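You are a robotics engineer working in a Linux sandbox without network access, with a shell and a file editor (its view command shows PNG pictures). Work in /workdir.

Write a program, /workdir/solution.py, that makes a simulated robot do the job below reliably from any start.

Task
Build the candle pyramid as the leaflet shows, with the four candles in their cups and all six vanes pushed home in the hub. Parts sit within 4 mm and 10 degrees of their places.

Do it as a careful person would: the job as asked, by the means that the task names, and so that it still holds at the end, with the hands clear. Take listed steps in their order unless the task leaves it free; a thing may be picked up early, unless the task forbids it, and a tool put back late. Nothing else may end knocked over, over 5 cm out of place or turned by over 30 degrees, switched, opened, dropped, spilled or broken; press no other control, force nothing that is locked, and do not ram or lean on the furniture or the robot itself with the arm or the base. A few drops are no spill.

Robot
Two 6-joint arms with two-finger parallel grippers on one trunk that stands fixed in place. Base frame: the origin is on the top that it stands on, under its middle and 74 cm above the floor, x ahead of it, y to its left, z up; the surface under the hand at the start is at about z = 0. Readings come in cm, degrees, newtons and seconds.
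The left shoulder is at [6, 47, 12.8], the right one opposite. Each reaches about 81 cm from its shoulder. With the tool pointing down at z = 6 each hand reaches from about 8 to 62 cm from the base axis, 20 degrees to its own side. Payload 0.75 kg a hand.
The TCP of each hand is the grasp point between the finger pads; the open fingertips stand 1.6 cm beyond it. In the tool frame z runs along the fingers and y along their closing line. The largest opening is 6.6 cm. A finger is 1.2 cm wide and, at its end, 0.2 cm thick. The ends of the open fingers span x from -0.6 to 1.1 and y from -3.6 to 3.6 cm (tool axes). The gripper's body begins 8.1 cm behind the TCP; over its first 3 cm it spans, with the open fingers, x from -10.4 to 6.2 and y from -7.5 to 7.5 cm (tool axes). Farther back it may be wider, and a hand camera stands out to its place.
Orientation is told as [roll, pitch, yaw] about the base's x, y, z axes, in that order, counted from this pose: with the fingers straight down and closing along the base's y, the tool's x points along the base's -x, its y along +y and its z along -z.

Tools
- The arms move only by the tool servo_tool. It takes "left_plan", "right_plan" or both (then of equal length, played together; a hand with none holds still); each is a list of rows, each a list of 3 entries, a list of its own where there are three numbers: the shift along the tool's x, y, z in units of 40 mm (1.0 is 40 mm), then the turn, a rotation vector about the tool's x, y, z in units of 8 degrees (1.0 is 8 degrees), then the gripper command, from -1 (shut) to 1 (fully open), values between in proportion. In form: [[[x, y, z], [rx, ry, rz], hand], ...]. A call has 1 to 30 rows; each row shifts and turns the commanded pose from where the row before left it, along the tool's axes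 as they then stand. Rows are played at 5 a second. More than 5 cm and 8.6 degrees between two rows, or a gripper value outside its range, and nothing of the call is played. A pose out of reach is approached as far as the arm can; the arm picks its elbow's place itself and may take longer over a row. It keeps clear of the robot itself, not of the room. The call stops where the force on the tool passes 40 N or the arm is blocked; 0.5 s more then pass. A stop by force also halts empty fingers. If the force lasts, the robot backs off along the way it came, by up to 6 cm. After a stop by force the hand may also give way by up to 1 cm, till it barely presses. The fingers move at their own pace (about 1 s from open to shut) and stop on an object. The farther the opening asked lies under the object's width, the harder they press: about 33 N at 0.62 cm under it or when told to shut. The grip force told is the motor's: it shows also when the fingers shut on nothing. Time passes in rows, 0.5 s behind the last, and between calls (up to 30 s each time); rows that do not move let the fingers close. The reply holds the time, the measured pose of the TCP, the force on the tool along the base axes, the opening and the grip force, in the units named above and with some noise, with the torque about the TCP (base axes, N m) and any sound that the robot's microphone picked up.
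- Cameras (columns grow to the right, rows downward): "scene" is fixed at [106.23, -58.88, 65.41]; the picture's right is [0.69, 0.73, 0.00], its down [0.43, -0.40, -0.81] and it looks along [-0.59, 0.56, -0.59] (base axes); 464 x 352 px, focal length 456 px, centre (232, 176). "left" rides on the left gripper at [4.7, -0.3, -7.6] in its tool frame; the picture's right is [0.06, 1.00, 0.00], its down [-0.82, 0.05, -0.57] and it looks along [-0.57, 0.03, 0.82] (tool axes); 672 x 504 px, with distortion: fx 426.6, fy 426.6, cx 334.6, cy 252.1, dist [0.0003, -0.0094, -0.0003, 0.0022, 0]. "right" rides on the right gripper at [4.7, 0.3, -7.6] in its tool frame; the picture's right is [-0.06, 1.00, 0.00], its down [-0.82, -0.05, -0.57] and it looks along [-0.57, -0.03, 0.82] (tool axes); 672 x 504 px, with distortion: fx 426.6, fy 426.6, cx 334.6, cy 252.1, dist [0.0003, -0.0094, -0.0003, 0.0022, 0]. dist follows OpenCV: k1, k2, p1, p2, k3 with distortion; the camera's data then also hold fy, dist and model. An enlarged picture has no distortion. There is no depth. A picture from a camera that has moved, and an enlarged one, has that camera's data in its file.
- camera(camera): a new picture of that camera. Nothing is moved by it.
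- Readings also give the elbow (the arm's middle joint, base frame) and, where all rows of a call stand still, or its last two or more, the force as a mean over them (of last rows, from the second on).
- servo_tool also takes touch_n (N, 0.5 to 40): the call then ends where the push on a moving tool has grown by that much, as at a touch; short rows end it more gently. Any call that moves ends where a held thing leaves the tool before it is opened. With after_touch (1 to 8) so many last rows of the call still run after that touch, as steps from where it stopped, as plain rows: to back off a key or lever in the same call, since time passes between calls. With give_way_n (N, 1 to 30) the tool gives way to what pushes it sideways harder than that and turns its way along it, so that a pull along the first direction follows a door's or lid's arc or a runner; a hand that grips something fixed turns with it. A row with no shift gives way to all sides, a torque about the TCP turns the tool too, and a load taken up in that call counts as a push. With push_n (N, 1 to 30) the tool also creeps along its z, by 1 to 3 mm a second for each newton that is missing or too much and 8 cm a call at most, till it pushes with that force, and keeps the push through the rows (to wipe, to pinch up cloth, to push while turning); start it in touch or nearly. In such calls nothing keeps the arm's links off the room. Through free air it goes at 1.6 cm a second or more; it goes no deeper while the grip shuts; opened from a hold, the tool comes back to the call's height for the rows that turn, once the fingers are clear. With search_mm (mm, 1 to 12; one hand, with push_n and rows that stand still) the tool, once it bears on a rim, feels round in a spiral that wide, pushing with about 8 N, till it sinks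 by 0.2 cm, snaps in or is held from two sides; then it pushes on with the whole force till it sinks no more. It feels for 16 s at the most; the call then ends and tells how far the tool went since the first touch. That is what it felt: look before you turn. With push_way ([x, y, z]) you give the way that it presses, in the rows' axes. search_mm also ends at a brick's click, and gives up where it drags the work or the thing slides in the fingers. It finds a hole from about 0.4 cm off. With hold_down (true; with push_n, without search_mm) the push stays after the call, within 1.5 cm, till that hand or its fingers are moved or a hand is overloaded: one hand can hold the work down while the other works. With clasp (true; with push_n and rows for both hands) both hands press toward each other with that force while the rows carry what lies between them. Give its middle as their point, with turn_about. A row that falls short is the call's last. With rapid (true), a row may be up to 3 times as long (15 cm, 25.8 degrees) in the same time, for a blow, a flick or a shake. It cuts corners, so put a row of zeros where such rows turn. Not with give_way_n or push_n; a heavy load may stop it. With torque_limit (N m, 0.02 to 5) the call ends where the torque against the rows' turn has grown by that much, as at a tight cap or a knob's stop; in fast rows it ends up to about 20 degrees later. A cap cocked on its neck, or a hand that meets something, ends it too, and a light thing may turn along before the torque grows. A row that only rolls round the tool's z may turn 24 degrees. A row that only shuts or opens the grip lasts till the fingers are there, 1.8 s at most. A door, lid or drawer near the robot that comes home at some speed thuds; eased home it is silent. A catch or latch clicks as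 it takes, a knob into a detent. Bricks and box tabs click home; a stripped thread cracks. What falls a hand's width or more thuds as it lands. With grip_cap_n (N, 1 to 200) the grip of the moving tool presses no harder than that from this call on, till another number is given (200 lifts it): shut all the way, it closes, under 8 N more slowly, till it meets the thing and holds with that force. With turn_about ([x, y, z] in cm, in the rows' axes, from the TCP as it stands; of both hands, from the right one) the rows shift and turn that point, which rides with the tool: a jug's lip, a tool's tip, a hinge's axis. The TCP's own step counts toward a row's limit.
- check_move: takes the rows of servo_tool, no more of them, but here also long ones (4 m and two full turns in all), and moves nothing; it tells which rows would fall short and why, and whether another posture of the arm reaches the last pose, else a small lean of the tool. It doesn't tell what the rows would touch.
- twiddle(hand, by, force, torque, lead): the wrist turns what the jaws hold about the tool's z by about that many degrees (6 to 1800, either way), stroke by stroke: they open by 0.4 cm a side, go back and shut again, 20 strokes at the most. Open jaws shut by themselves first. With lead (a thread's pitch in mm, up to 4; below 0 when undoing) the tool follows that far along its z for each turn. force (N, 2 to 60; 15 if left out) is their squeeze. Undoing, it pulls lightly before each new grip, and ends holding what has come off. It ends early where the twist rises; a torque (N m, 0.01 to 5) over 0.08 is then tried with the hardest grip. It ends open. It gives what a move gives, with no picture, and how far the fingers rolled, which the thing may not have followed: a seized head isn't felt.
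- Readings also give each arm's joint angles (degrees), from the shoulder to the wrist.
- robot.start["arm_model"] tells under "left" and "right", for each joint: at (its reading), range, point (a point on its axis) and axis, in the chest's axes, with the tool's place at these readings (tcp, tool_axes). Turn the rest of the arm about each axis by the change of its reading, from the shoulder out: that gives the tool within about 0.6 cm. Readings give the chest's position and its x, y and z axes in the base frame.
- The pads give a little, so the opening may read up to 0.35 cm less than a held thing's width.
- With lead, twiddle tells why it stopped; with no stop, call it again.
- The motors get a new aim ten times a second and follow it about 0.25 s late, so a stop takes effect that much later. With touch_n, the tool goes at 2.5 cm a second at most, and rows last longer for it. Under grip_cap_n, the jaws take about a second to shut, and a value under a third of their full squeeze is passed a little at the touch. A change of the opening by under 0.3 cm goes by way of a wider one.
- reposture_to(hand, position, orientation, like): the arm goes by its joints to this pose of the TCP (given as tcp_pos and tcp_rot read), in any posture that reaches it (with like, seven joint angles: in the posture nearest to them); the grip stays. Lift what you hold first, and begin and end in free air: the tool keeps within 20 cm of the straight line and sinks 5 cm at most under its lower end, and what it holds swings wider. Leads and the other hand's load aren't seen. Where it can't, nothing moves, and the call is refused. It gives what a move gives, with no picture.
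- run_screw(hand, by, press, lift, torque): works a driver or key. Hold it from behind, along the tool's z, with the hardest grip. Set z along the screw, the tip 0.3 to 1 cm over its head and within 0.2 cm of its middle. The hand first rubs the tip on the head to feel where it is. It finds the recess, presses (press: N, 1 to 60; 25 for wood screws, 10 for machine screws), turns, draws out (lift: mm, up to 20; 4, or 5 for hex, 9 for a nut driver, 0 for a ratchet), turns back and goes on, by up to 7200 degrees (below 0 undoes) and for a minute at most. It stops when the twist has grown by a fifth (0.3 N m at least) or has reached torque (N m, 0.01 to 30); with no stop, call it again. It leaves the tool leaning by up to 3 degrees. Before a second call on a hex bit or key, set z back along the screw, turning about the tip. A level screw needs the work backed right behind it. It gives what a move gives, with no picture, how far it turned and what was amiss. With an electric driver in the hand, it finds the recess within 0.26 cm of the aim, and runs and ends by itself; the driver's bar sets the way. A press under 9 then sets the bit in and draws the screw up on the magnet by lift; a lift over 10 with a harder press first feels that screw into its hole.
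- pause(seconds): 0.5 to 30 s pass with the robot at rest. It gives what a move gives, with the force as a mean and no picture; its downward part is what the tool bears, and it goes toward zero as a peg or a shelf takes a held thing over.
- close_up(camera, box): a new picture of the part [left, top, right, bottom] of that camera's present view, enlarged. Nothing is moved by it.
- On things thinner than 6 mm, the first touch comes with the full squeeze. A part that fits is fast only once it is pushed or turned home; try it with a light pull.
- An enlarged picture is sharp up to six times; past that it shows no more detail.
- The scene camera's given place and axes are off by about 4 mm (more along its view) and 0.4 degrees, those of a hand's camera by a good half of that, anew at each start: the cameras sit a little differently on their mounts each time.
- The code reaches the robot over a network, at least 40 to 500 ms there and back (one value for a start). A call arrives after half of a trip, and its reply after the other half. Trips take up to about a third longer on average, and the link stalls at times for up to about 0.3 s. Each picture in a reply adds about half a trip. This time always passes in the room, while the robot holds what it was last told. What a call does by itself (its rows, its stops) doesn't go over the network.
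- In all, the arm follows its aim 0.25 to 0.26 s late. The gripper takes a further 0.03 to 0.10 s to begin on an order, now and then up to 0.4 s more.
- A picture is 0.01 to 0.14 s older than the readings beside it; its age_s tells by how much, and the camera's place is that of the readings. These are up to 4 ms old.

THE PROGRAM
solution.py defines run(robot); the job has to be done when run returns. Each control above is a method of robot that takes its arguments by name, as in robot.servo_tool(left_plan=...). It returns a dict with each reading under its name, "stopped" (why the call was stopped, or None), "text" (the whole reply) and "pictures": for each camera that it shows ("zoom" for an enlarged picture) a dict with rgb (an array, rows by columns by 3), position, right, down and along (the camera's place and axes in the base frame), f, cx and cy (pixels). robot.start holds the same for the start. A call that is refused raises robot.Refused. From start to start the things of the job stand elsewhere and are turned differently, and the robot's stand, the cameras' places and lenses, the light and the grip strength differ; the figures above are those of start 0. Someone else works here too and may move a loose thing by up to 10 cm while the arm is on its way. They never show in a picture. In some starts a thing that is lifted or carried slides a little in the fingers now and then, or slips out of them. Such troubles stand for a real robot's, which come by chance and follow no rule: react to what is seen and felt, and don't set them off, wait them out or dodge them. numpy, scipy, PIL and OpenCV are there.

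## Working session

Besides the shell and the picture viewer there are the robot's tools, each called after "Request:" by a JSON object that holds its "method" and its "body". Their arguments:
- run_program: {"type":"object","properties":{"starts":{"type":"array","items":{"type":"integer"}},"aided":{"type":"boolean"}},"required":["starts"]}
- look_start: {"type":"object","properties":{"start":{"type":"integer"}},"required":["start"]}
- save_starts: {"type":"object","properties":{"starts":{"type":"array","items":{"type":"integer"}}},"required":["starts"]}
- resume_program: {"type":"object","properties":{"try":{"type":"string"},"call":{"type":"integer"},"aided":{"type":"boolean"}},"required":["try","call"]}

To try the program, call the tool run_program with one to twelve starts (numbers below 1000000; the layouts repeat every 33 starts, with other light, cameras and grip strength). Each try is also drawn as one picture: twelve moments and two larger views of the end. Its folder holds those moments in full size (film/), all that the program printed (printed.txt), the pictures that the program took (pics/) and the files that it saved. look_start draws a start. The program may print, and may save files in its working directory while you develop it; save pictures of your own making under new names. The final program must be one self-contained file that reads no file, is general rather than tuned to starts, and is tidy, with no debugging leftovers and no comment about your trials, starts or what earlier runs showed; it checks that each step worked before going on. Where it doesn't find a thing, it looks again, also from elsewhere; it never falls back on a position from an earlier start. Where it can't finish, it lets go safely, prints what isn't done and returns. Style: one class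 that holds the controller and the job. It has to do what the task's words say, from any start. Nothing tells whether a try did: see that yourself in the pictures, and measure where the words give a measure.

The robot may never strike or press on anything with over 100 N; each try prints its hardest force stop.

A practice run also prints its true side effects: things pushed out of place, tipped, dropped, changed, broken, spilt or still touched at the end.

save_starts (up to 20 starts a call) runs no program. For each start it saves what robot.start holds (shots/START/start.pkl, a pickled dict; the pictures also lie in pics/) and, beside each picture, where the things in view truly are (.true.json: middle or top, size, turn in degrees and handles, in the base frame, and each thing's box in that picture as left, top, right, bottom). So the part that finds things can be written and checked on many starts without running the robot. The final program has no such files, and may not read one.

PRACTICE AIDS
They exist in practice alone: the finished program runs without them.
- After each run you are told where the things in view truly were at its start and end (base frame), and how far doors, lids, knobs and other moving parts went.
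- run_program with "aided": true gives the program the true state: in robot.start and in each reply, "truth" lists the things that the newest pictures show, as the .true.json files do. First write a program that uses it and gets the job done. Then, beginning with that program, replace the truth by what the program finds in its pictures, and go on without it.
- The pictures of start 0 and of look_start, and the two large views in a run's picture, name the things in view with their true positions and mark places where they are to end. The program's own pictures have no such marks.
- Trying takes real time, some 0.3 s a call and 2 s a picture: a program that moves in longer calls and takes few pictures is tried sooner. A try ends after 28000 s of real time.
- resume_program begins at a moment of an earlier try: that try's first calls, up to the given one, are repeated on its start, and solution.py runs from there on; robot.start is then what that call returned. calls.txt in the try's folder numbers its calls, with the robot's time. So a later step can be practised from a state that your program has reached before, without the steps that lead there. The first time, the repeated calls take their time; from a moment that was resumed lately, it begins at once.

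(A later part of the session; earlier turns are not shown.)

```bash
cd /workdir; cat src/b_view.py src/c_fit.py src/d_state.py
```

```text
# ---------------------------------------------------------------- pictures

def project(view, points):
    """Pixels and depths of points given in the camera's axes."""
    depth = np.maximum(points[..., 2], .5)
    x, y = points[..., 0] / depth, points[..., 1] / depth
    if view.dist is not None:
        k1, k2, p1, p2, k3 = view.dist
        r2 = np.minimum(x * x + y * y, 1.5)
        radial = 1 + r2 * (k1 + r2 * (k2 + r2 * k3))
        x, y = (x * radial + 2 * p1 * x * y + p2 * (r2 + 2 * x * x), y * radial + p1 * (r2 + 2 * y * y) + 2 * p2 * x * y)
    return np.stack([view.cx + view.f * x, view.cy + view.fy * y], -1)


def picture_pose(picture):
    u, _, vt = np.linalg.svd(np.array([picture['right'], picture['down'], picture['along']], float).T)
    return pose(u @ vt, picture['position'])


def make_view(picture, cast=(0., 0.)):
    rgb = np.ascontiguousarray(picture['rgb'][..., :3])
    return Record(rgb=rgb, size=np.array(rgb.shape[1::-1]), f=picture['f'], fy=picture.get('fy', picture['f']),
                  cx=picture['cx'] - .5, cy=picture['cy'] - .5, dist=picture.get('dist'), cast=cast)


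def sight_lines(view, pixels):
    return unit(np.c_[(pixels - (view.cx, view.cy)) / (view.f, view.fy), np.ones(len(pixels))])


def inside(view, pixels, margin=0.):
    return ((pixels >= margin) & (pixels <= view.size - 1 - margin)).all(-1)


def gather_slices(placed, everything=False):
    """The convex slices of (model, pose) pairs in a camera's axes, but for those that the camera is in."""
    planes = [m.planes @ T[:3, :3].T for m, T in placed]
    levels = np.concatenate([m.levels + p @ T[:3, 3] for (m, T), p in zip(placed, planes)])
    keep = (levels < 0).any(1) | everything
    return Record(planes=np.concatenate(planes)[keep], levels=levels[keep],
                  centres=np.concatenate([carry(T, m.centres) for m, T in placed])[keep],
                  radii=np.concatenate([m.radii for m, _ in placed])[keep])


def hidden(points, slices):
    """Which points a camera at the origin cannot see for the slices."""
    reach = norm(points, axis=1)
    rays = points / reach[:, None]
    along = rays @ slices.centres.T
    near = ((slices.centres ** 2).sum(1) - along ** 2 < slices.radii ** 2) & (along - slices.radii < reach[:, None])
    ray, piece = np.nonzero(near)
    rate = (slices.planes[piece] @ rays[ray, :, None])[..., 0]
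    meet = (slices.levels[piece] - .012) / np.where(np.abs(rate) < 1e-9, 1e-9, rate)
    enter = np.where(rate < 0, meet, 0).max(1, initial=0)
    leave = np.minimum(np.where(rate >= 0, meet, np.inf).min(1, initial=np.inf), reach[ray] - .03)
    out = np.zeros(len(points), bool)
    out[ray[enter < leave]] = True
    return out


def edge_points(view, model, T, slices, most=220, spacing=3.):
    """Evenly spread points on the visible edges of a model whose pose in the camera's axes is T."""
    eye = inverse(T)[:3, 3]
    edges = model.edges
    sight = unit(eye - edges[:, 0])
    facing = (edges[:, 2:] * sight[:, None]).sum(2)
    outline = (facing[:, 0] > 0) != (facing[:, 1] > 0)
    index = np.nonzero(outline | (model.sharp & (facing.min(1) > .12)))[0]
    ends = carry(T, edges[index, :2])
    pixels = project(view, ends)
    seen = (ends[..., 2].min(1) > 1) & (pixels.max(1) > 0).all(1) & (pixels.min(1) < view.size).all(1)
    length = np.minimum(norm(pixels[:, 1] - pixels[:, 0], axis=1), view.size[0]) * seen
    total = np.cumsum(length)
    count = int(min(most, total[-1] / spacing)) if len(total) else 0
    if count < 1:
        return None
    marks = (np.arange(count) + .5) / count * total[-1]
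    k = np.searchsorted(total, marks)
    part = ((total[k] - marks) / length[k])[:, None]
    points = ends[k, 0] * part + ends[k, 1] * (1 - part)
    keep = inside(view, project(view, points), 2)
    possible = keep.sum()
    if slices is not None:
        keep[keep] = ~hidden(points[keep], slices)
    if not keep.any():
        return None
    k, points, part = k[keep], points[keep], part[keep]
    way = unit(pixels[k, 1] - pixels[k, 0])
    normals = np.stack([way[:, 1], -way[:, 0]], 1)
    edge = index[k]
    outward = project(view, points + .02 * (edges[edge, 2] + edges[edge, 3]) @ T[:3, :3].T) - project(view, points)
    normals *= np.where((outward * normals).sum(1) < 0, -1, 1)[:, None]
    return Record(local=carry(inverse(T), points), normals=normals, outline=outline[edge], edge=edge, part=part,
                  material=model.edge_material[edge], step=total[-1] / count, share=len(k) / max(possible, 1))


def pixel_rates(view, points):
    """How pixels move with a small shift and turn of their points, all in the camera's axes: n x 2 x 6."""
    x, y, z = points.T
    zero, x, y = np.zeros_like(z), x / z, y / z
    return view.f * np.stack([np.stack([1 / z, zero, -x / z, -x * y, 1 + x * x, -y], 1),
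                              np.stack([zero, 1 / z, -y / z, -1 - y * y, x * y, x], 1)], 1)


def edge_profiles(view, pixels, normals, reach):
    """Colour contrast across each edge point, at every half pixel up to reach on both sides."""
    offsets = np.arange(-2 * reach - 2, 2 * reach + 3) / 2
    along = np.stack([-normals[:, 1], normals[:, 0]], 1)
    spots = (pixels[:, None, None] + offsets[None, None, :, None] * normals[:, None, None]
             + np.array([-1.2, 0, 1.2])[None, :, None, None] * along[:, None, None]).astype(np.float32)
    colours = cv2.remap(view.tone, spots.reshape(-1, len(offsets), 2), None, cv2.INTER_LINEAR,
                        borderMode=cv2.BORDER_REPLICATE).reshape(len(pixels), 3, len(offsets), 3).mean(1)
    return offsets[1:-1], norm(colours[:, 2:] - colours[:, :-2], axis=2)


def edge_peaks(offsets, contrast):
    """Places and strengths of the contrast's peaks; strength 0 where there is none."""
    before, here, after = contrast[:, :-2], contrast[:, 1:-1], contrast[:, 2:]
    peak = (here > before) & (here >= after)
    places = offsets[1:-1] + .25 * (after - before) / np.where(peak, 2 * here - before - after, np.inf)
    return places, here * peak


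def tone_of(rgb):
    """The picture in channels in which a change of hue counts for more than a shadow."""
    root = np.sqrt(cv2.GaussianBlur(rgb, (0, 0), .6).astype(np.float32) + 8)
    return cv2.transform(root, np.array([[.33, .33, .33], [1, -1, 0], [.4, .4, -.8]], np.float32))


def tints(rgb):
    """How much redder than green, and how much greener than blue, as logarithms."""
    logs = np.log(rgb.astype(np.float32) + 6)
    return logs[..., 0] - logs[..., 1], logs[..., 1] - logs[..., 2]


# For each material the soft limits of its hue, its saturation (the board's is 0.55) and its brightness.
ANY = -999, -998, 998, 999
COLOURS = {PALE: ((-25, 0, 32, 42), (.03, .1, .4, .62), (30, 70, 998, 999)),
           RED: ((54, 68, 105, 125), (.25, .5, 998, 999), (12, 30, 998, 999)),
           BRASS: ((-10, 5, 30, 42), (.62, .9, 998, 999), ANY),
           WAX: ((-8, 3, 26, 34), (.75, 1.05, 998, 999), (30, 60, 998, 999)),
           DARK: ((33, 41, 64, 115), (.12, .27, .95, 1.25), (20, 45, 998, 999)),
           WHITE: (ANY, (-2, -1, .13, .26), (80, 140, 998, 999)),
           GREEN: ((-110, -80, -22, -8), (.2, .45, 998, 999), (10, 25, 998, 999)),
           BLACK: (ANY, ANY, (-2, -1, 55, 95)),
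           BOARD: ((12, 21, 32, 40), (.33, .48, .8, 1.05), (30, 70, 998, 999))}
COLOUR_TABLES = [np.array([np.interp(steps, COLOURS[m][k], (0, 1, 1, 0)) for m in sorted(COLOURS)], np.float32).T
                 for k, steps in enumerate((np.arange(-180, 181), np.arange(361) / 100, np.arange(256)))]
BOARD_TINTS = np.array([.25, .5])
TELLING = np.array([.35, 1, .5, 1, 1, .7, 1, 1, 1])


def material_chances(view, materials=slice(None)):
    rgb = cv2.GaussianBlur(view.rgb, (0, 0), .7)
    red, yellow = tints(rgb)
    red, yellow = red - view.cast[0], yellow - view.cast[1]
    steps = np.degrees(np.arctan2(red, yellow)) + 180, np.minimum(np.hypot(red, yellow) * 100, 360), rgb.max(2)
    hue, saturation, brightness = (t[:, materials][s.astype(np.int32)] for t, s in zip(COLOUR_TABLES, steps))
    return hue * saturation * brightness


def window(view, pixels, margin, scale=1.):
    """The part of a view round these pixels, made ready for fitting; None if next to nothing is left."""
    low = np.clip(pixels.min(0) - margin, 0, view.size).astype(int)
    high = np.clip(pixels.max(0) + margin, 0, view.size).astype(int)
    size = ((high - low) * scale).astype(int)
    if size.min() < 20:
        return None
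    rgb = cv2.resize(view.rgb[low[1]:high[1], low[0]:high[0]], tuple(size), interpolation=cv2.INTER_AREA)
    kx, ky = size / (high - low)
    return Record(rgb=rgb, size=size, f=view.f * kx, fy=view.fy * ky, cx=(view.cx + .5 - low[0]) * kx - .5,
                  cy=(view.cy + .5 - low[1]) * ky - .5, dist=view.dist, cast=view.cast, tone=tone_of(rgb), maps={})


def enlarged(view, zoom):
    return Record(rgb=cv2.resize(view.rgb, None, fx=zoom, fy=zoom), size=view.size * zoom, f=view.f * zoom,
                  fy=view.fy * zoom, cx=(view.cx + .5) * zoom - .5, cy=(view.cy + .5) * zoom - .5, dist=None,
                  cast=view.cast)


def paste(view, tile):
    """Copies a sharper view of the same camera into a view, at that view's exposure."""
    k = view.f / tile.f
    move = np.array([[k, 0, view.cx - k * tile.cx], [0, k, view.cy - k * tile.cy]])
    rgb = cv2.warpAffine(tile.rgb, move, tuple(view.size), borderMode=cv2.BORDER_REPLICATE)
    (left, top), (right, bottom) = np.maximum(np.round([move @ (-.5, -.5, 1), move @ (*(tile.size - .5), 1)] + np.array(.5)), 0).astype(int)
    old, new = view.rgb[top:bottom, left:right], rgb[top:bottom, left:right]
    light = [cv2.blur(part.astype(np.float32) + 10, (61, 61)) for part in (old, new)]
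    old[:] = np.clip(new * light[0] / light[1], 0, 255)


# ---------------------------------------------------------------- fitting models to a picture

FINEST = 26.  # pixels for each cm; sharper pictures are shrunk to this
JITTER = np.array([(x, y) for x in np.linspace(-5, 5, 5) for y in np.linspace(-5, 5, 5)])[:, None]


def clue_maps(view, level):
    """Edge direction and material maps of the picture shrunk by 2 ** level, as rows of one table."""
    if level not in view.maps:
        if level == 0:
            gx, gy = (cv2.Sobel(view.tone, cv2.CV_32F, a, 1 - a, scale=.25) for a in (1, 0))
            total = np.ones((1, 3), np.float32)
            xx, yy, xy = (cv2.transform(a * b, total) for a, b in ((gx, gx), (gy, gy), (gx, gy)))
            scale = 1 / (xx + yy + .25)
            sharp = np.dstack([(xx - yy) * scale, 2 * xy * scale, material_chances(view)])
        else:
            clue_maps(view, level - 1)
            finer = view.maps[level - 1][0]
            sharp = finer[:-1:2] + finer[1::2]
            sharp = (sharp[:, :-1:2] + sharp[:, 1::2]) / 4
            sharp[..., :2] *= 1.35
        view.maps[level] = sharp, cv2.GaussianBlur(sharp, (5, 5), .9)
    return view.maps[level][1]


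def look_up(view, level, pixels, channels):
    table = clue_maps(view, level)
    height, width, depth = table.shape
    cells = ((pixels + .5) * .5 ** level).astype(np.int32)
    within = (pixels[..., 0] >= 0) & (pixels[..., 1] >= 0) & (cells[..., 0] < width) & (cells[..., 1] < height)
    index = (cells[..., 1] * width + cells[..., 0]) * depth * within
    return [table.ravel()[index + c] * within for c in channels]


def skin_dots(view, model, T, slices, most=90):
    """Visible dots on a model's skin, in the camera's axes, with their materials."""
    points = carry(T, model.dots)
    keep = ((model.dot_normals @ T[:3, :3].T * unit(points)).sum(1) < -.3) & (points[:, 2] > 1)
    keep &= inside(view, project(view, points))
    keep[keep] = ~hidden(points[keep], slices)
    index = np.nonzero(keep)[0]
    index = index[np.linspace(0, len(index) - 1, min(most, len(index))).astype(int)]
    return points[index], model.dot_material[index]


def clue_score(view, level, edge_pixels, normals, dot_pixels, materials):
    """How well outlines and colours agree with the picture; leading axes count the guesses."""
    score = 0.
    if normals.shape[-2]:
        a, b = look_up(view, level, edge_pixels, (0, 1))
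        score = (a * (normals[..., 0] ** 2 - normals[..., 1] ** 2) + b * 2 * normals[..., 0] * normals[..., 1]).mean(-1)
    if len(materials):
        weight = TELLING[materials]
        score = score + look_up(view, level, dot_pixels, (2 + materials,))[0] @ weight / weight.sum()
    return score


def clues(view, model, T, slices, edge_count, dot_count):
    """Edge points with their normals and skin dots with their materials, in the camera's axes."""
    edges = edge_points(view, model, T, slices, edge_count, 2.)
    return edges and (carry(T, edges.local), edges.normals, *skin_dots(view, model, T, slices, dot_count))


def sweep(view, model, T, root, slices, random):
    """Searches widely for a model near T; root's columns span its likely errors, as twists in its own axes.

    Returns a few distinct answers, in units of these columns."""
    seen, width = clues(view, model, T, slices, 170, 80), root.shape[1]
    if seen is None:
        return []
    points, normals, dots, materials = seen
    pixels, rates = project(view, points), pixel_rates(view, points) @ twists(T) @ root
    dots, dot_rates = project(view, dots), pixel_rates(view, dots) @ twists(T) @ root
    _, sway, modes = np.linalg.svd(rates.reshape(-1, width) / np.sqrt(len(pixels)), full_matrices=False)
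    modes, sway = modes[sway > .6][:8], sway[sway > .6][:8]
    if not len(sway) or sway[0] < 1.5:
        return []
    start = np.concatenate([pixels, dots]).astype(np.float32)
    moves = (np.concatenate([rates, dot_rates]) @ modes.T).reshape(-1, len(sway)).T.astype(np.float32)
    normals = normals.astype(np.float32)

    def score(guesses, level):
        at = start + (guesses.astype(np.float32) @ moves).reshape(len(guesses), -1, 2)
        return (clue_score(view, level, at[:, :len(pixels)], normals, at[:, len(pixels):], materials)
                - .012 * (guesses ** 2).sum(1))

    size = np.sqrt(pixels.var(0).sum())
    top = int(np.clip(np.log2(min(sway[0] / 2.5, size / 4) + .1), 0, 4))
    count = int(np.clip(np.prod(np.maximum(1, 2.5 * sway / 2 ** top)) * 20, 200, 2500))
    guesses = random.normal(size=(count, len(sway))) * 1.35
    guesses[0] = 0
    families = None
    for level in range(top, -1, -1):
        step = np.minimum(2. ** level / sway, .6)
        if families is None:
            families = distinct(guesses[np.argsort(-score(guesses, level))[:200]], sway, 2.5 * 2 ** level, 10)
        for scale in (1.1, .6):
            tries = families[:, None] + random.normal(size=(len(families), 36, len(sway))) * step * scale
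            tries[:, 0] = families
            values = score(tries.reshape(-1, len(sway)), level).reshape(len(families), -1)
            best = np.take_along_axis(tries, np.argsort(-values, 1)[:, :4, None], 1)
            families = (best * np.array([.4, .3, .2, .1])[:, None]).sum(1)
        values = score(families, level)
        families = distinct(families[np.argsort(-values)][:(values > values.max() - .25).sum()], sway, 2.5, 7)
    return list(families[:3] @ modes)


def distinct(guesses, sway, apart, most):
    kept = [guesses[0]]
    for guess in guesses[1:]:
        if len(kept) < most and norm((np.array(kept) - guess) * sway, axis=1).min() > apart:
            kept.append(guess)
    return np.array(kept)


def edge_matches(view, model, T, slices, reach):
    """The picture's edges next to a model's: for each point its offsets, strengths and rate of change."""
    edges = edge_points(view, model, T, slices)
    if edges is None:
        return None
    points = carry(T, edges.local)
    edges.places, strength = edge_peaks(*edge_profiles(view, project(view, points), edges.normals, reach))
    edges.strength = np.maximum(strength - .15, 0) / (strength + .6)
    edges.rates = (edges.normals[:, None] @ pixel_rates(view, points))[:, 0]
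    return edges


def pick_edges(edges, expected, slack):
    """For each point the offset of the likeliest edge near the expected one, and a weight for it."""
    fit = edges.strength / (1 + ((edges.places - expected[:, None]) / slack) ** 2) ** 2
    best = fit.argmax(1)[:, None]
    return np.take_along_axis(edges.places, best, 1)[:, 0], np.take_along_axis(fit, best, 1)[:, 0]


def refine(view, model, T, root, start, slices):
    """Draws a model onto the nearest edges, from start (in units of root's columns) on, and rates the outcome."""
    z = start.copy()
    for reach, slack in ((5, 2.5), (3, 1.3), (2, .8)):
        U = T @ nudge(root @ z)
        edges = edge_matches(view, model, U, slices, reach)
        if edges is None:
            return None
        rates, step = edges.rates @ twists(U) @ root, np.zeros_like(z)
        for _ in range(3):
            offsets, support = pick_edges(edges, rates @ step, slack)
            weighted = rates.T * support * min(edges.step / 8, 1) * 9 / (1 + slack)
            step = np.linalg.solve(weighted @ rates + np.eye(len(z)), weighted @ offsets - z)
        z += step
    U = T @ nudge(root @ z)
    dots, materials = skin_dots(view, model, U, slices)
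    colour = clue_score(view, 0, np.zeros((0, 2)), np.zeros((0, 2)), project(view, dots), materials)
    found = np.minimum(pick_edges(edges, rates @ step, 2.)[1] / .3, 1)
    slight = .1 * len(found) * np.eye(len(z))
    possible = np.linalg.inv(np.linalg.cholesky(rates.T @ rates + slight))
    weakest = np.linalg.eigvalsh(possible @ ((rates.T * found) @ rates + found.mean() * slight) @ possible.T)[0]
    return Record(z=z, pose=U, certainty=weighted @ rates, share=edges.share, parts=(found.mean(), weakest, colour),
                  length=len(found) * edges.step * U[2, 3] / view.f,
                  score=float(.45 * found.mean() + .3 * weakest + .25 * colour))


def fit(view, model, T, root, slices, random):
    """The best fit of a model that is expected at T in the camera's axes; None where it cannot be seen."""
    corners = carry(T, model.corners[::max(1, len(model.corners) // 60)])
    corners = corners[corners[:, 2] > 1]
    if not len(corners):
        return None
    sway = np.sqrt(((pixel_rates(view, corners) @ twists(T) @ root) ** 2).sum((1, 2)).mean())
    scale = min(1., FINEST * np.median(corners[:, 2]) / view.f)
    part = window(view, project(view, corners), 3 * sway + 16 / scale, scale)
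    if part is None:
        return None
    starts = sweep(part, model, T, root, slices(T), random)
    if len(starts) < 2:
        starts.append(np.zeros(root.shape[1]))
    fits = [refine(part, model, T, root, z, slices(T @ nudge(root @ z))) for z in starts]
    return max(filter(None, fits), key=lambda f: f.score - .004 * f.z @ f.z, default=None)


def fit_noise(view, model, T):
    """What a fit cannot be better than, for blurred edges and a model that is not quite true; worst in depth."""
    sight = model.middle - inverse(T)[:3, 3]
    blur = .006 + .2 * max(norm(sight) / view.f, 1 / FINEST)
    noise = spread(blur, np.degrees(1.5 * blur / model.radius))
    noise[:3, :3] += np.outer(sight, sight) * (1.5 * blur / model.radius) ** 2
    axes = twists(shift(*model.middle))
    return axes @ noise @ axes.T


def colour_spots(view, material, size):
    """The middles of patches of a material that are about size pixels wide, the clearest first."""
    chance = cv2.GaussianBlur(material_chances(view, [material])[..., 0], (0, 0), max(size / 3.2, .8))
    reach = 2 * int(max(size * .6, 2)) + 1
    rows, columns = np.nonzero((chance == cv2.dilate(chance, np.ones((reach, reach), np.uint8))) & (chance > .28))
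    spots = np.c_[columns, rows][np.argsort(-chance[rows, columns])]
    return spots[np.sort(np.unique(spots // (reach // 2), axis=0, return_index=True)[1])].astype(float)


def rough_score(view, model, T):
    """How well a rough pose (camera's axes) agrees with the picture, and that pose moved onto it."""
    seen = clues(view, model, T, gather_slices([(model, T)]), 70, 50)
    if not seen or len(seen[0]) < 12:
        return 0., T
    points, normals, dots, materials = seen
    scores = clue_score(view, 1, project(view, points) + JITTER, normals, project(view, dots) + JITTER, materials)
    return scores.max() * min(1, len(points) / 30), shift(*JITTER[scores.argmax(), 0] * T[2, 3] / view.f) @ T


# ---------------------------------------------------------------- the controller and the job

PLAY = spread(.04, .15)  # what the model of an arm leaves unexplained
BACK_OFF = 4.5  # from how far the open hand comes straight at a part
DETOUR = 4.  # the cost of putting a part down and taking it again
LIFTS = np.array([(0, -7, 3, 0, 4, 0), (0, -16, 6, 0, 10, 0), (0, -30, 12, 0, 15, 0), (0, -35, 35, 0, 0, 0)])


class Trouble(Exception):
    """A step did not work."""


class PyramidBuilder:
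    """Keeps track of every body with a Kalman filter, plans and makes the moves, and does the job's steps.

    The bodies form a tree. Each has a pose in its parent's axes and six errors in the filter: shift and turn in
    its own axes, or, for an arm, the offsets of its joint readings."""

    def __init__(self, robot):
        self.robot, self.random = robot, np.random.default_rng(0)
        self.bodies, self.doubt = [], np.zeros((0, 0))
        self.scene = self.add_camera('scene', None, np.eye(4), spread((.3, .3, .6), .4))
        self.left, self.right = self.arms = [self.add_arm(name, side) for name, side in (('left', 1), ('right', -1))]
        self.board = self.add_body('board', None, shift(54), spread((3, 5, .03), (.03, .03, 1.5)), board_model())
        self.stand = self.add_body('stand', None, shift(30.5), spread((2, 4, .1), (.2, 1, 4)), stand_model())
        self.parts = []
        for sort in KINDS:
            for _ in range(sort.count):
                self.parts.append(self.add_body(sort.name, self.board, np.eye(4), PLAY, sort.model, sort))
        self.read(robot.start)

    # ------------------------------------------------------------ where everything is

    def add_body(self, name, parent, local, doubt, model=None, sort=None):
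        size = len(self.doubt)
        body = Record(name=name, parent=parent, local=local, model=model, kind=sort, known=sort is None, arm=None,
                      seat=None,
                      columns=slice(size, size + 6))
        self.bodies.append(body)
        self.doubt = np.pad(self.doubt, (0, 6))
        self.doubt[size:, size:] = doubt
        return body

    def add_camera(self, name, parent, carrier, doubt):
        picture = self.robot.start['pictures'][name]
        camera = self.add_body(name, parent, inverse(carrier) @ picture_pose(picture), doubt)
        camera.lens = make_view(picture)
        return camera

    def add_arm(self, name, side):
        start = self.robot.start
        arm = Record(name=name, side=side, offsets=np.zeros(6), q=read_joints(start, name), opening=6.6,
                     held=None, bias=np.zeros(6), adrift=True,
                     shoulder=np.add(start['chest position'], start['arm_model'][name]['point'][1]))
        arm.base = self.add_body('base', None, np.eye(4), spread(.3, .4))
        arm.flange = self.add_body('flange', arm.base, np.eye(4), np.diag(np.radians([1.5, 1, 1, 3, 3, 4]) ** 2))
        arm.flange.arm = arm
        arm.hand = self.add_body('hand', arm.flange, np.eye(4), PLAY)
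        arm.camera = self.add_camera(name, arm.hand, read_pose(start, name), spread((.15, .15, .5), .25))
        return arm

    def place(self, body):
        """A body's pose in the base frame."""
        return np.eye(4) if body is None else self.place(body.parent) @ body.local

    def relative(self, body, other):
        """A body's pose in another's axes."""
        return inverse(self.place(other)) @ self.place(body)

    def rates(self, body):
        """How a body moves in the base frame with each of the filter's errors."""
        rates = np.zeros((6, len(self.doubt)))
        while body is not None:
            arm = body.arm
            own = joint_twists(joint_frames(arm.shoulder, arm.q + arm.offsets)) if arm else twists(body.local)
            rates[:, body.columns] = twists(self.place(body.parent)) @ own
            body = body.parent
        return rates

    def relative_rates(self, body, other):
        return twists(inverse(self.place(body))) @ (self.rates(body) - self.rates(other))

    def put(self, body, parent, local, doubt):
        """Forgets what was known of a body, and takes it to be here."""
        body.parent, body.local, body.known = parent, local, True
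        self.doubt[body.columns] = self.doubt[:, body.columns] = 0
        self.doubt[body.columns, body.columns] = doubt

    def attach(self, body, parent):
        """From now on a body moves with this parent."""
        change = np.eye(len(self.doubt))
        change[body.columns] = self.relative_rates(body, parent)
        self.doubt = change @ self.doubt @ change.T
        body.local, body.parent = self.relative(body, parent), parent

    def loosen(self, body, doubt):
        self.doubt[body.columns, body.columns] += doubt

    def correct(self, gain, step, certainty):
        """Takes in a measurement that is told in units of its own prior spread."""
        self.doubt -= gain @ (np.eye(len(step)) - np.linalg.inv(np.eye(len(step)) + certainty)) @ gain.T
        self.doubt = (self.doubt + self.doubt.T) / 2
        errors = gain @ step
        for body in self.bodies:
            if body.arm:
                body.arm.offsets += np.degrees(errors[body.columns])
                body.local = tool_pose(body.arm.shoulder, body.arm.q + body.arm.offsets)
            else:
                body.local = body.local @ nudge(errors[body.columns])

    def assume(self, body, other, weights, misses, noise):
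        """Takes in that some weighted sums of a body's shift and turn against another are these misses."""
        rates = weights @ self.relative_rates(body, other)
        root = np.linalg.cholesky(rates @ self.doubt @ rates.T + 1e-10 * np.eye(len(misses)))
        scaled = root / np.reshape(noise, (-1, 1))
        certainty = scaled.T @ scaled
        step = np.linalg.solve(certainty + np.eye(len(misses)), scaled.T @ (np.asarray(misses) / noise))
        self.correct(np.linalg.solve(root, rates @ self.doubt).T, step, certainty)

    def read(self, reply):
        """Takes in a reply's readings. The tool's pose is told more finely than the joints, so both are used."""
        self.reply = reply
        for arm in self.arms:
            q = read_joints(reply, arm.name)
            frames = joint_frames(arm.shoulder, q)
            weights = np.r_[np.full(3, 100.), np.full(3, 1300.)]
            rates = weights[:, None] * (twists(inverse(frames[-1])) @ joint_twists(frames))
            misses = weights * offset(frames[-1], read_pose(reply, arm.name))
            self.set_joints(arm, q + np.degrees(np.linalg.solve(rates.T @ rates + 1700. ** 2 * np.eye(6), rates.T @ misses)))
            arm.gap = max(round(float(reply[arm.name + '_finger_gap']), 2), 0.)
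            arm.hand.model = fingers_model(arm.gap)
        return reply

    def set_joints(self, arm, q):
        """Puts an arm into a posture; what was learnt of its play fades with the change."""
        kept, columns = np.exp(-norm(q - arm.q) / 25), arm.hand.columns
        self.doubt[columns] *= kept
        self.doubt[:, columns] *= kept
        self.loosen(arm.hand, PLAY * (1 - kept ** 2))
        arm.hand.local = nudge(kept * offset(np.eye(4), arm.hand.local))
        arm.q, arm.flange.local = q, tool_pose(arm.shoulder, q + arm.offsets)

    def arm_solids(self, arm, q=None):
        """An arm's links and gripper as they are, or in another posture."""
        frames = [arm.base.local @ T for T in joint_frames(arm.shoulder, (arm.q if q is None else q) + arm.offsets)]
        return [(UPPER_ARM_MODEL, frames[1]), (FOREARM_MODEL, frames[3]),
                (gripper_model(round(arm.gap, 1)), frames[6] @ arm.hand.local)]

    def other(self, arm):
        return self.left if arm is self.right else self.right

    def solids(self, without=()):
        """The models and poses of all that is known, but for some bodies or arms."""
        things = [body for body in [self.board, self.stand] + self.parts if body.known and body not in without]
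        return ([(body.model, self.place(body)) for body in things]
                + [solid for arm in self.arms if arm not in without for solid in self.arm_solids(arm)])
```

```bash
cd /workdir; cat src/e_look.py src/f_plan.py
```

```text
    # ------------------------------------------------------------ looking

    def picture(self, camera, points=None):
        """A new view, enlarged round some points where that shows them better."""
        lens, zoom = camera.lens, 1
        if points is not None:
            points = carry(inverse(self.place(camera)), points)
            pixels = project(lens, points)
            low, high = np.clip((pixels.min(0), pixels.max(0)), 0, lens.size)
            zoom = min(6., (lens.size / (high - low + 1)).min(), FINEST * np.median(points[:, 2]) / lens.f)
        if zoom > 1.3:
            half = lens.size / zoom / 2
            middle = np.clip((low + high) / 2, half, lens.size - half)
            reply = self.robot.close_up(camera=camera.name, box=np.r_[middle - half, middle + half].tolist())
        else:
            reply = self.robot.camera(camera=camera.name)
        view = make_view(reply['pictures']['zoom' if zoom > 1.3 else camera.name])
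        self.find_cast(view, camera)
        return view

    def find_cast(self, view, camera):
        """Tells a picture's colour cast from the board."""
        eye = inverse(self.place(camera))
        grid = np.stack(np.meshgrid(np.arange(-15, 16, 1.5), np.arange(-39, 40, 1.5), BOARD_TOP + .05), -1).reshape(-1, 3)
        points = carry(eye @ self.place(self.board), grid)
        points = points[inside(view, project(view, points)) & (points[:, 2] > 3)]
        points = points[::len(points) // 200 + 1]
        if len(points) > 30:
            points = points[~hidden(points, gather_slices([(model, eye @ T) for model, T in self.solids()]))]
        if len(points) > 30:
            columns, rows = project(view, points).astype(int).T
            camera.lens.cast = np.median(tints(cv2.blur(view.rgb, (3, 3))[rows, columns]), 1) - BOARD_TINTS
        view.cast = camera.lens.cast

    def panorama(self):
        """The scene camera's view, put together from enlarged pictures where it shows the work place."""
        wide, zoom = self.picture(self.scene), 3
        view = enlarged(wide, zoom)
        grid = np.stack(np.meshgrid(np.arange(-24, 23, 2), np.arange(-46, 47, 2), (0, 6)), -1).reshape(-1, 3)
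        pixels = project(wide, carry(self.relative(self.board, self.scene), grid))
        tile = wide.size / (zoom + 1)
        for corner in tile * [(i, j) for i in range(zoom + 1) for j in range(zoom + 1)]:
            if ((pixels > corner) & (pixels < corner + tile)).all(1).sum() > 8:
                reply = self.robot.close_up(camera='scene', box=np.r_[corner, corner + tile].tolist())
                paste(view, make_view(reply['pictures']['zoom']))
        return view

    def hiders(self, camera, body):
        """A function that gives the slices that may hide a body, for each pose of it in the camera's axes."""
        eye = inverse(self.place(camera))
        own = [arm for arm in self.arms if body is arm.hand]
        others = [(model, eye @ T) for model, T in self.solids([body] + own)]
        spheres = np.array([carry(T, model.middle) for model, T in others]), np.array([m.radius for m, _ in others])

        def slices(T):
            middle = carry(T, body.model.middle)
            along = np.clip(spheres[0] @ unit(middle), 0, norm(middle))
            near = norm(spheres[0] - along[:, None] * unit(middle), axis=1) < spheres[1] + body.model.radius
            return gather_slices([(body.model, T)] + [solid for solid, close in zip(others, near) if close])
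        return slices

    def try_fit(self, view, camera, body):
        """Fits a body to a view, within what the filter leaves open; the result can be given to take_fit."""
        rates, T = self.relative_rates(body, camera), self.relative(body, camera)
        root = np.linalg.cholesky(rates @ self.doubt @ rates.T + fit_noise(view, body.model, T))
        result = fit(view, body.model, T, root, self.hiders(camera, body), self.random)
        if result:
            result.gain = np.linalg.solve(root, rates @ self.doubt).T
        return result

    def take_fit(self, result):
        self.correct(result.gain, result.z, result.certainty)

    def track(self, view, camera, body, least=.6):
        """Follows a body in a view. True: seen; False: not there; None: this view cannot tell."""
        result = self.try_fit(view, camera, body)
        if result is None or result.length < 2.5:
            return None
        if result.score < least:
            return False if result.share > .3 else None
        self.take_fit(result)
        return True

    def look(self, camera, bodies, points=None):
        """Takes a picture of some bodies, or of these points of them, and follows them in it."""
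        if points is None:
            points = np.concatenate([carry(self.place(body), body.model.corners) for body in bodies])
        view = self.picture(camera, np.concatenate([points + way for way in (*np.eye(3), *-np.eye(3))]))
        return [self.track(view, camera, body) for body in bodies]

    def overlaps(self, body, T):
        """Whether a part with this pose in the board's axes would be where a known one is."""
        dots = carry(self.place(self.board) @ T, body.model.dots[::4])
        return any((distances(boxes([(other.model, self.place(other))]), dots) < .7).mean() > .4
                   for other in self.parts if other.known and other is not body)

    def unexplained(self, view, camera, sort, region):
        """Lines of sight (board's axes) to patches in a kind's colour that no known thing accounts for."""
        board = self.relative(self.board, camera)
        corners = carry(board, region)
        distance = np.median(np.maximum(corners[:, 2], 10))
        part = window(view, project(view, corners), 0, min(1, 7 * distance / view.f))
        if part is None:
            return []
        spots = colour_spots(part, sort.material, sort.mark_size * part.f / distance)
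        eye, rays = inverse(board)[:3, 3], sight_lines(part, spots) @ board[:3, :3]
        spots = eye + rays * ((BOARD_TOP + 1.5 - eye[2]) / np.minimum(rays[:, 2], -.05))[:, None]
        wanted = ((spots[:, :2] > region.min(0)[:2]) & (spots[:, :2] < region.max(0)[:2])).all(1)
        known = [(body.model, self.relative(body, camera)) for body in self.parts + [self.stand] if body.known]
        wanted[wanted] = ~hidden(carry(board, spots + 2.5 * rays)[wanted], gather_slices(known))
        return unit(distinct(spots[wanted], 1, sort.mark_size, 24) - eye) if wanted.any() else []

    def guesses(self, view, camera, sort, ray, tumbled):
        """The best rough poses (board's axes) of a part whose mark is on a line of sight, with their scores."""
        board = self.relative(self.board, camera)
        eye = inverse(board)[:3, 3]
        spot = carry(board, eye + ray * (BOARD_TOP + 1.5 - eye[2]) / ray[2])
        scale = min(1., 11 * spot[2] / view.f)
        part = window(view, project(view, spot[None]), (2 * sort.model.radius + 2) * view.f / spot[2], scale)
        if part is None:
            return []

        def rate(rotations):
            poses = [board @ T for R in rotations for T in resting_poses(sort, eye, ray, R)]
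            rated = [rough_score(part, sort.model, T) for T in poses]
            return sorted([(score, inverse(board) @ T) for score, T in rated], key=lambda pair: -pair[0])

        if not tumbled:
            step = np.clip(110 / sort.model.radius, 12, 20)
            return rate([turn(EZ, a) @ R for R in sort.rests for a in np.arange(0, sort.period, step)])[:4]
        rotations = [turn(EZ, a) @ turn(EY, np.degrees(np.arccos(b))) @ turn(EZ, c)
                     for a, b, c in self.random.uniform((0, -1, 0), (360, 1, 360), (2000, 3))]
        rated = rate([R for R in rotations if can_lie(sort.model, R)][:500])
        for count, angle in ((16, 13), (8, 7)):
            rated = rate([turn(self.random.normal(size=3), angle * (k > 0)) @ T[:3, :3]
                          for _, T in rated[:count] for k in range(16)])
        return rated[:4]

    def try_place(self, view, camera, body, T, free, wide=False):
        """Fits a part from a rough pose in the board's axes, flat on what it lies on or free to tilt."""
        doubt = spread((.7, .7, .5), (13, 13, 10)) if free else spread((.6, .6, .03), (.3, .3, 7))
        if wide:
            along = T[:2, :3] @ np.cov(body.model.corners.T) @ T[:2, :3].T
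            doubt[:2, :2] += .12 * along
        axes = twists(inverse(T) @ shift(*carry(T, body.model.middle)))
        self.put(body, self.board, T, axes @ doubt @ axes.T)
        result = self.try_fit(view, camera, body)
        body.known = False
        if result and result.share > .25 and can_lie(body.model, self.relative(camera, self.board) @ result.pose):
            eye = self.relative(camera, self.board)
            result.place, result.free = eye @ result.pose, free or abs(T[2, :3]).max() < .99
            if not free:
                ray = result.place[:3, 3] - eye[:3, 3]
                yaw = np.degrees(rotation_vector(result.place @ inverse(T))[2])
                result.place = pose(turn(EZ, yaw) @ T[:3, :3], eye[:3, 3] + ray * (T[2, 3] - eye[2, 3]) / ray[2])
            return result

    def polish(self, view, camera, body, T, free):
        """Fits a part again and again from a rough pose, in the end free to tilt if that fits clearly better."""
        best = self.try_place(view, camera, body, T, free, wide=True)
        for free in (free, True, True, True):
            if not best or best.score < .42:
                break
            T = best.place.copy()
            if free:
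                T[:3, 3] = grounded(body.model, T, self.relative(camera, self.board)[:3, 3])
            result = self.try_place(view, camera, body, T, free)
            if result and result.score > best.score + (.05 if free and not best.free else -.01):
                best = result
            elif free:
                break
        return best

    def adopt(self, view, camera, sort, results, least):
        """Takes the best fits that do not overlap for missing parts of a kind."""
        for result in sorted(filter(None, results), key=lambda result: -result.score):
            body = next(iter(self.missing(sort)), None)
            if body and result.score > least and not self.overlaps(body, result.place):
                result = self.try_place(view, camera, body, result.place, result.free)
                if result and result.score > least - .06:
                    body.known = True
                    self.take_fit(result)
                    LOG(body.name, 'adopt', result.free, round(result.score, 2)) if result.free or result.score < .84 else 0

    def missing(self, sort):
        return [body for body in self.parts if body.kind is sort and not body.known]

    def search(self, view, camera, sort, region, thorough=True):
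        """Looks for the missing parts of a kind in a region that is given in the board's axes."""
        results = []
        for tumbled, least in ((False, .8), (True, .68))[:1 + thorough]:
            missing = self.missing(sort)
            if missing:
                rays = self.unexplained(view, camera, sort, region)[:6 if tumbled else None]
                guesses = [guess for ray in rays for guess in self.guesses(view, camera, sort, ray, tumbled)]
                guesses = sorted(guesses, key=lambda guess: -guess[0])[:3 * len(missing) + 6]
                results += [self.polish(view, camera, missing[0], T, tumbled) for _, T in guesses]
                self.adopt(view, camera, sort, results, least)

    def survey(self):
        """Finds the board, the leaflet's stand and the parts in the scene camera's pictures."""
        view = self.panorama()
        small = window(view, np.array([(0, 0), view.size]), 0, .5)
        stores = joined([(sort.model, T) for sort in KINDS for T in STORES.get(sort.name, [])])
        for body, model in ((self.board, stores), (self.board, self.board.model), (self.stand, self.stand.model)):
            kept, body.model = body.model, model
            result = self.try_fit(view if model is stores else small, self.scene, body)
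            body.model = kept
            LOG(body.name, result.score)
            self.take_fit(result)
            self.loosen(body, spread((.3, .3, 0), (0, 0, .3)))
        self.find_cast(view, self.scene)
        for sort in KINDS:
            results = [self.try_place(view, self.scene, self.missing(sort)[0], T, False) for T in STORES.get(sort.name, [])]
            self.adopt(view, self.scene, sort, results, .7)
        for thorough in (False, True):
            for sort in KINDS:
                self.search(view, self.scene, sort, WORK_PLACE, thorough)

    # ------------------------------------------------------------ planning

    def postures(self, arm, T):
        """The joint readings at which the hand truly has this pose, or each of these."""
        return joint_angles(arm.shoulder, inverse(arm.base.local) @ T @ inverse(arm.hand.local)) - arm.offsets

    def hand_pose(self, arm, q):
        return arm.base.local @ tool_pose(arm.shoulder, q + arm.offsets) @ arm.hand.local

    def obstacles(self, without=(), extra=()):
        """The boxes round the table and all that is known, but for some bodies or arms."""
        return boxes([(TABLE_MODEL, self.place(self.board)), *self.solids(without), *extra])

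    def spaces(self, arm, q, gap, bounds):
        """How far from the boxes the hand's points are in a posture; the forearm's space counts as the palm's."""
        frames = joint_frames(arm.shoulder, q + arm.offsets)
        points = carry(arm.base.local @ frames[-1] @ arm.hand.local, hand_points(gap))
        fingers = 2 * len(FINGER_POINTS)
        spaces = np.r_[distances(bounds, points[:fingers], 3), distances(bounds, points[fingers:], 3.5)]
        forearm = carry(arm.base.local, np.linspace(frames[2][:3, 3], frames[3][:3, 3], 9))
        spaces[-1] = min(spaces[-1], distances(bounds, forearm, 8).min() - 4.5)
        return spaces

    def clearance(self, arm, q, gap, bounds, load=None):
        """The least room to spare round an arm in a posture; load gives points of a thing in its hand."""
        room = (self.spaces(arm, q, gap, bounds) - HAND_ROOM).min()
        return room if load is None else min(room, distances(bounds, carry(self.hand_pose(arm, q), load), 3).min())

    def route(self, arm, goal):
        """A few postures that lead to the goal on straight lines in the joints, clear of everything and, away
        from both ends, above whatever may lie on the board."""
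        bounds, gap = self.obstacles([arm, arm.held]), max(arm.gap, arm.opening)
        load = arm.held and carry(arm.held.local, outline_points(arm.held.model))
        lows = np.concatenate([hand_points(gap)[::7], load if arm.held else np.zeros((1, 3))])
        hands = [self.hand_pose(arm, q) for q in (arm.q, goal)]
        rooms = [self.clearance(arm, q, gap, bounds, load) for q in (arm.q, goal)]

        def allowed(q):
            hand = self.hand_pose(arm, q)
            aways = [norm(carry(hand, lows)[:, :2] - carry(end, lows)[:, :2], axis=1).max() for end in hands]
            height = min(9.5, *(carry(end, lows)[:, 2].min() - .5 + .45 * max(away - 3, 0) for end, away in zip(hands, aways)))
            room = min(1.8, *(min(r - .1, .7 * r) + .15 * away for r, away in zip(rooms, aways)))
            return carry(hand, lows)[:, 2].min() > height and self.clearance(arm, q, gap, bounds, load) > room

        def free(a, b):
            count = int(travel(b - a) / 2) + 1
            return all(allowed(a + (b - a) * k / count) for k in sorted(range(1, count + 1), key=lambda k: k % 5))

        seeds = [arm.q, goal, (arm.q + goal) / 2]
        nodes = seeds[:2] + [q + lift for q in seeds for lift in LIFTS]
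        for _ in range(4):
            nodes[2:] = np.clip(nodes[2:], JOINT_LOW, JOINT_HIGH)
            queue, paths = [(0., 0., 0, 0)], {}
            while queue:
                _, length, node, before = heapq.heappop(queue)
                if node in paths or (node and not free(nodes[before], nodes[node])):
                    continue
                paths[node] = paths.get(before, []) + [nodes[node]]
                if node == 1:
                    return paths[1][1:]
                for k, q in enumerate(nodes):
                    longer = length + travel(q - nodes[node]) + 6
                    heapq.heappush(queue, (longer + travel(goal - q), longer, k, node))
            nodes += [seeds[k % 3] + self.random.normal((0, -12, 10, 0, 5, 0), (10, 12, 15, 15, 15, 20)) for k in range(18)]
        raise Trouble(f'the {arm.name} arm finds no clear way')

    def station(self, body, parent, places, way, costs=0., seat=False):
        """Where a part may be taken or left: its possible poses in a parent's axes, with their costs, and the
        way (base frame) along which it leaves or arrives."""
        return Record(body=body, parent=parent, places=places, poses=self.place(parent) @ places, way=np.array(way, float),
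                      costs=np.broadcast_to(costs, len(places)), seat=seat, bounds=self.obstacles([body, *self.arms]),
                      options={})

    def roughly_clear(self, hands, bounds):
        """Which of many hand poses are worth a closer check."""
        clear = np.ones(len(hands), bool)
        for *middle, radius in HAND_BALLS[::-1]:
            points = hands[clear, :3, :3] @ middle + hands[clear, :3, 3]
            clear[clear] = distances(bounds, points, radius + .1) > radius if len(points) else False
        return clear

    def options(self, arm, station, tools):
        """The costs of having the hand at each tool pose of a part at each pose of a station, room aside."""
        if (arm, id(tools)) not in station.options:
            wrists = (tools @ (0, 0, -HAND_LENGTH, 1)) @ station.poses[:, :3].transpose(0, 2, 1)
            near = (norm(wrists - arm.shoulder, axis=2) < 62) & (wrists[..., 2] > 4)
            ks, gs = np.nonzero(near)
            hands = station.poses[ks] @ tools[gs]
            keep = np.isfinite(strain(self.postures(arm, hands)))
            keep[keep] = self.roughly_clear(hands[keep], station.bounds)
            stops = hands[keep], hands[keep] @ shift(z=-BACK_OFF), shift(*station.way) @ hands[keep]
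            postures = np.array([self.postures(arm, T) for T in stops])
            strains, smooth = strain(postures), np.abs(postures - postures[0]).max((0, 2), initial=0) < 65
            costs = np.full(near.shape, np.inf)
            costs[ks[keep], gs[keep]] = np.where(smooth, (strains.max(0) + strains[0]) / 2, np.inf)
            station.options[arm, id(tools)] = Record(costs=costs + station.costs[:, None], checked=set(), tools=tools)
        return station.options[arm, id(tools)]

    def cramp(self, arm, station, T, grips, grip, hand):
        """The cost of what little room a hand has that comes to a part at T and goes the station's way."""
        own, ease, gap = boxes([(station.body.model, T)]), np.inf, grips.gaps[grip]
        for back in (0, 1.2, 2.6, BACK_OFF):
            U = hand @ shift(z=-back)
            ease = min(ease, 2 * (distances(own, carry(U, hand_points(gap)), 2) / HAND_ROOM).min())
            if ease < grips.least:
                return np.inf
            ease = min(ease, (self.spaces(arm, self.postures(arm, U), gap, station.bounds) / HAND_ROOM).min())
        for part in np.linspace(1, 0, int(norm(station.way) / 2) + 2, endpoint=False):
            if ease < grips.least:
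                return np.inf
            q = self.postures(arm, shift(*station.way * part) @ hand)
            ease = min(ease, (self.spaces(arm, q, grips.widths[grip], station.bounds) / HAND_ROOM).min())
        turned = hand @ inverse(grips.held[grip])
        if norm(turned - T) > .01:
            points = carry(turned, outline_points(station.body.model))
            points[:, 2] = np.maximum(points[:, 2], BOARD_TOP + .6)
            ease = min(ease, distances(station.bounds, points).min() * 8)
        return 4 * max(1 - ease / 4.5, 0) ** 2 if ease >= grips.least else np.inf

    def easiest(self, arm, station, grips, tools, grip, limit):
        """The cheapest of a station's poses for a grip, with its cost; the room is checked only as far as needed."""
        options = self.options(arm, station, tools)
        costs = options.costs[:, grip]
        while True:
            k = costs.argmin()
            if costs[k] >= limit or (k, grip) in options.checked:
                return k, costs[k]
            costs[k] += self.cramp(arm, station, station.poses[k], grips, grip, station.poses[k] @ tools[grip])
            options.checked.add((k, grip))

    def plan_carry(self, start, goal, limit=np.inf):
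        """The best way for one hand to bring a part from one station to another, if one costs less than limit."""
        grips, plan = start.body.kind.grips, None
        for arm in self.arms:
            takes = self.options(arm, start, grips.poses).costs.min(0) + grips.costs
            if takes.min() >= limit:
                continue
            puts = self.options(arm, goal, grips.held).costs.min(0) + np.where(grips.seats | (not goal.seat), 0, np.inf)
            for grip in np.argsort(takes + puts):
                if takes[grip] + puts[grip] >= limit:
                    break
                i, take = self.easiest(arm, start, grips, grips.poses, grip, limit - puts[grip] - grips.costs[grip])
                take += grips.costs[grip]
                if take + puts[grip] < limit:
                    k, put = self.easiest(arm, goal, grips, grips.held, grip, limit - take)
                    if take + put < limit:
                        limit = take + put
                        plan = Record(arm=arm, start=start, first=i, goal=goal, last=k, grip=grip, cost=limit)
        return plan

    def rests(self, body):
        """Free places on the board where a part can be put down for the time being, those for both hands first."""
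        sort = body.kind
        bounds = boxes([(other.model, self.relative(other, self.board)) for other in self.parts + [self.stand]
                        if other.known and other is not body])
        found = []
        for x in np.arange(-13, 12, 4):
            for y in np.arange(-32, 33, 4):
                spot = carry(self.place(self.board), (x, y, 0))
                far = max(norm(spot - arm.shoulder) for arm in self.arms)
                for yaw in np.arange(0, min(sort.period, 180), 30):
                    R = turn(EZ, yaw) @ sort.rests[0]
                    T = pose(R, (x, y, BOARD_TOP + ((sort.model.middle - sort.model.corners) @ R[2]).max()) - R @ sort.model.middle)
                    points = carry(T, outline_points(sort.model))
                    room = distances(bounds, points).min()
                    if room > 1.8 and (np.abs(points[:, :2]) < (15.5, 39)).all() and (points[:, 1] > -17).all():
                        found.append((max(far - 66, 0) + 1.5 * (5 - room), len(found), T))
        return [T for *_, T in sorted(found)]

    def plan_job(self, start, goal):
        """The first move that brings a part toward its seat: straight there, or to a place for a better grip."""
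        body = start.body
        plan = self.plan_carry(start, goal, 14.)
        limit = plan.cost - DETOUR if plan else 25.
        for count, T in enumerate(self.rests(body)[:150]):
            if limit < 1.5 or (plan and count > 12 * (limit > 4) + 3):
                break
            rest = self.station(body, self.board, T @ body.kind.alike, (0, 0, 3))
            second = self.plan_carry(rest, goal, limit)
            first = second and self.plan_carry(start, rest, limit - second.cost)
            if first:
                plan, limit = first, first.cost + second.cost - .3
                plan.then = second
        return plan
```

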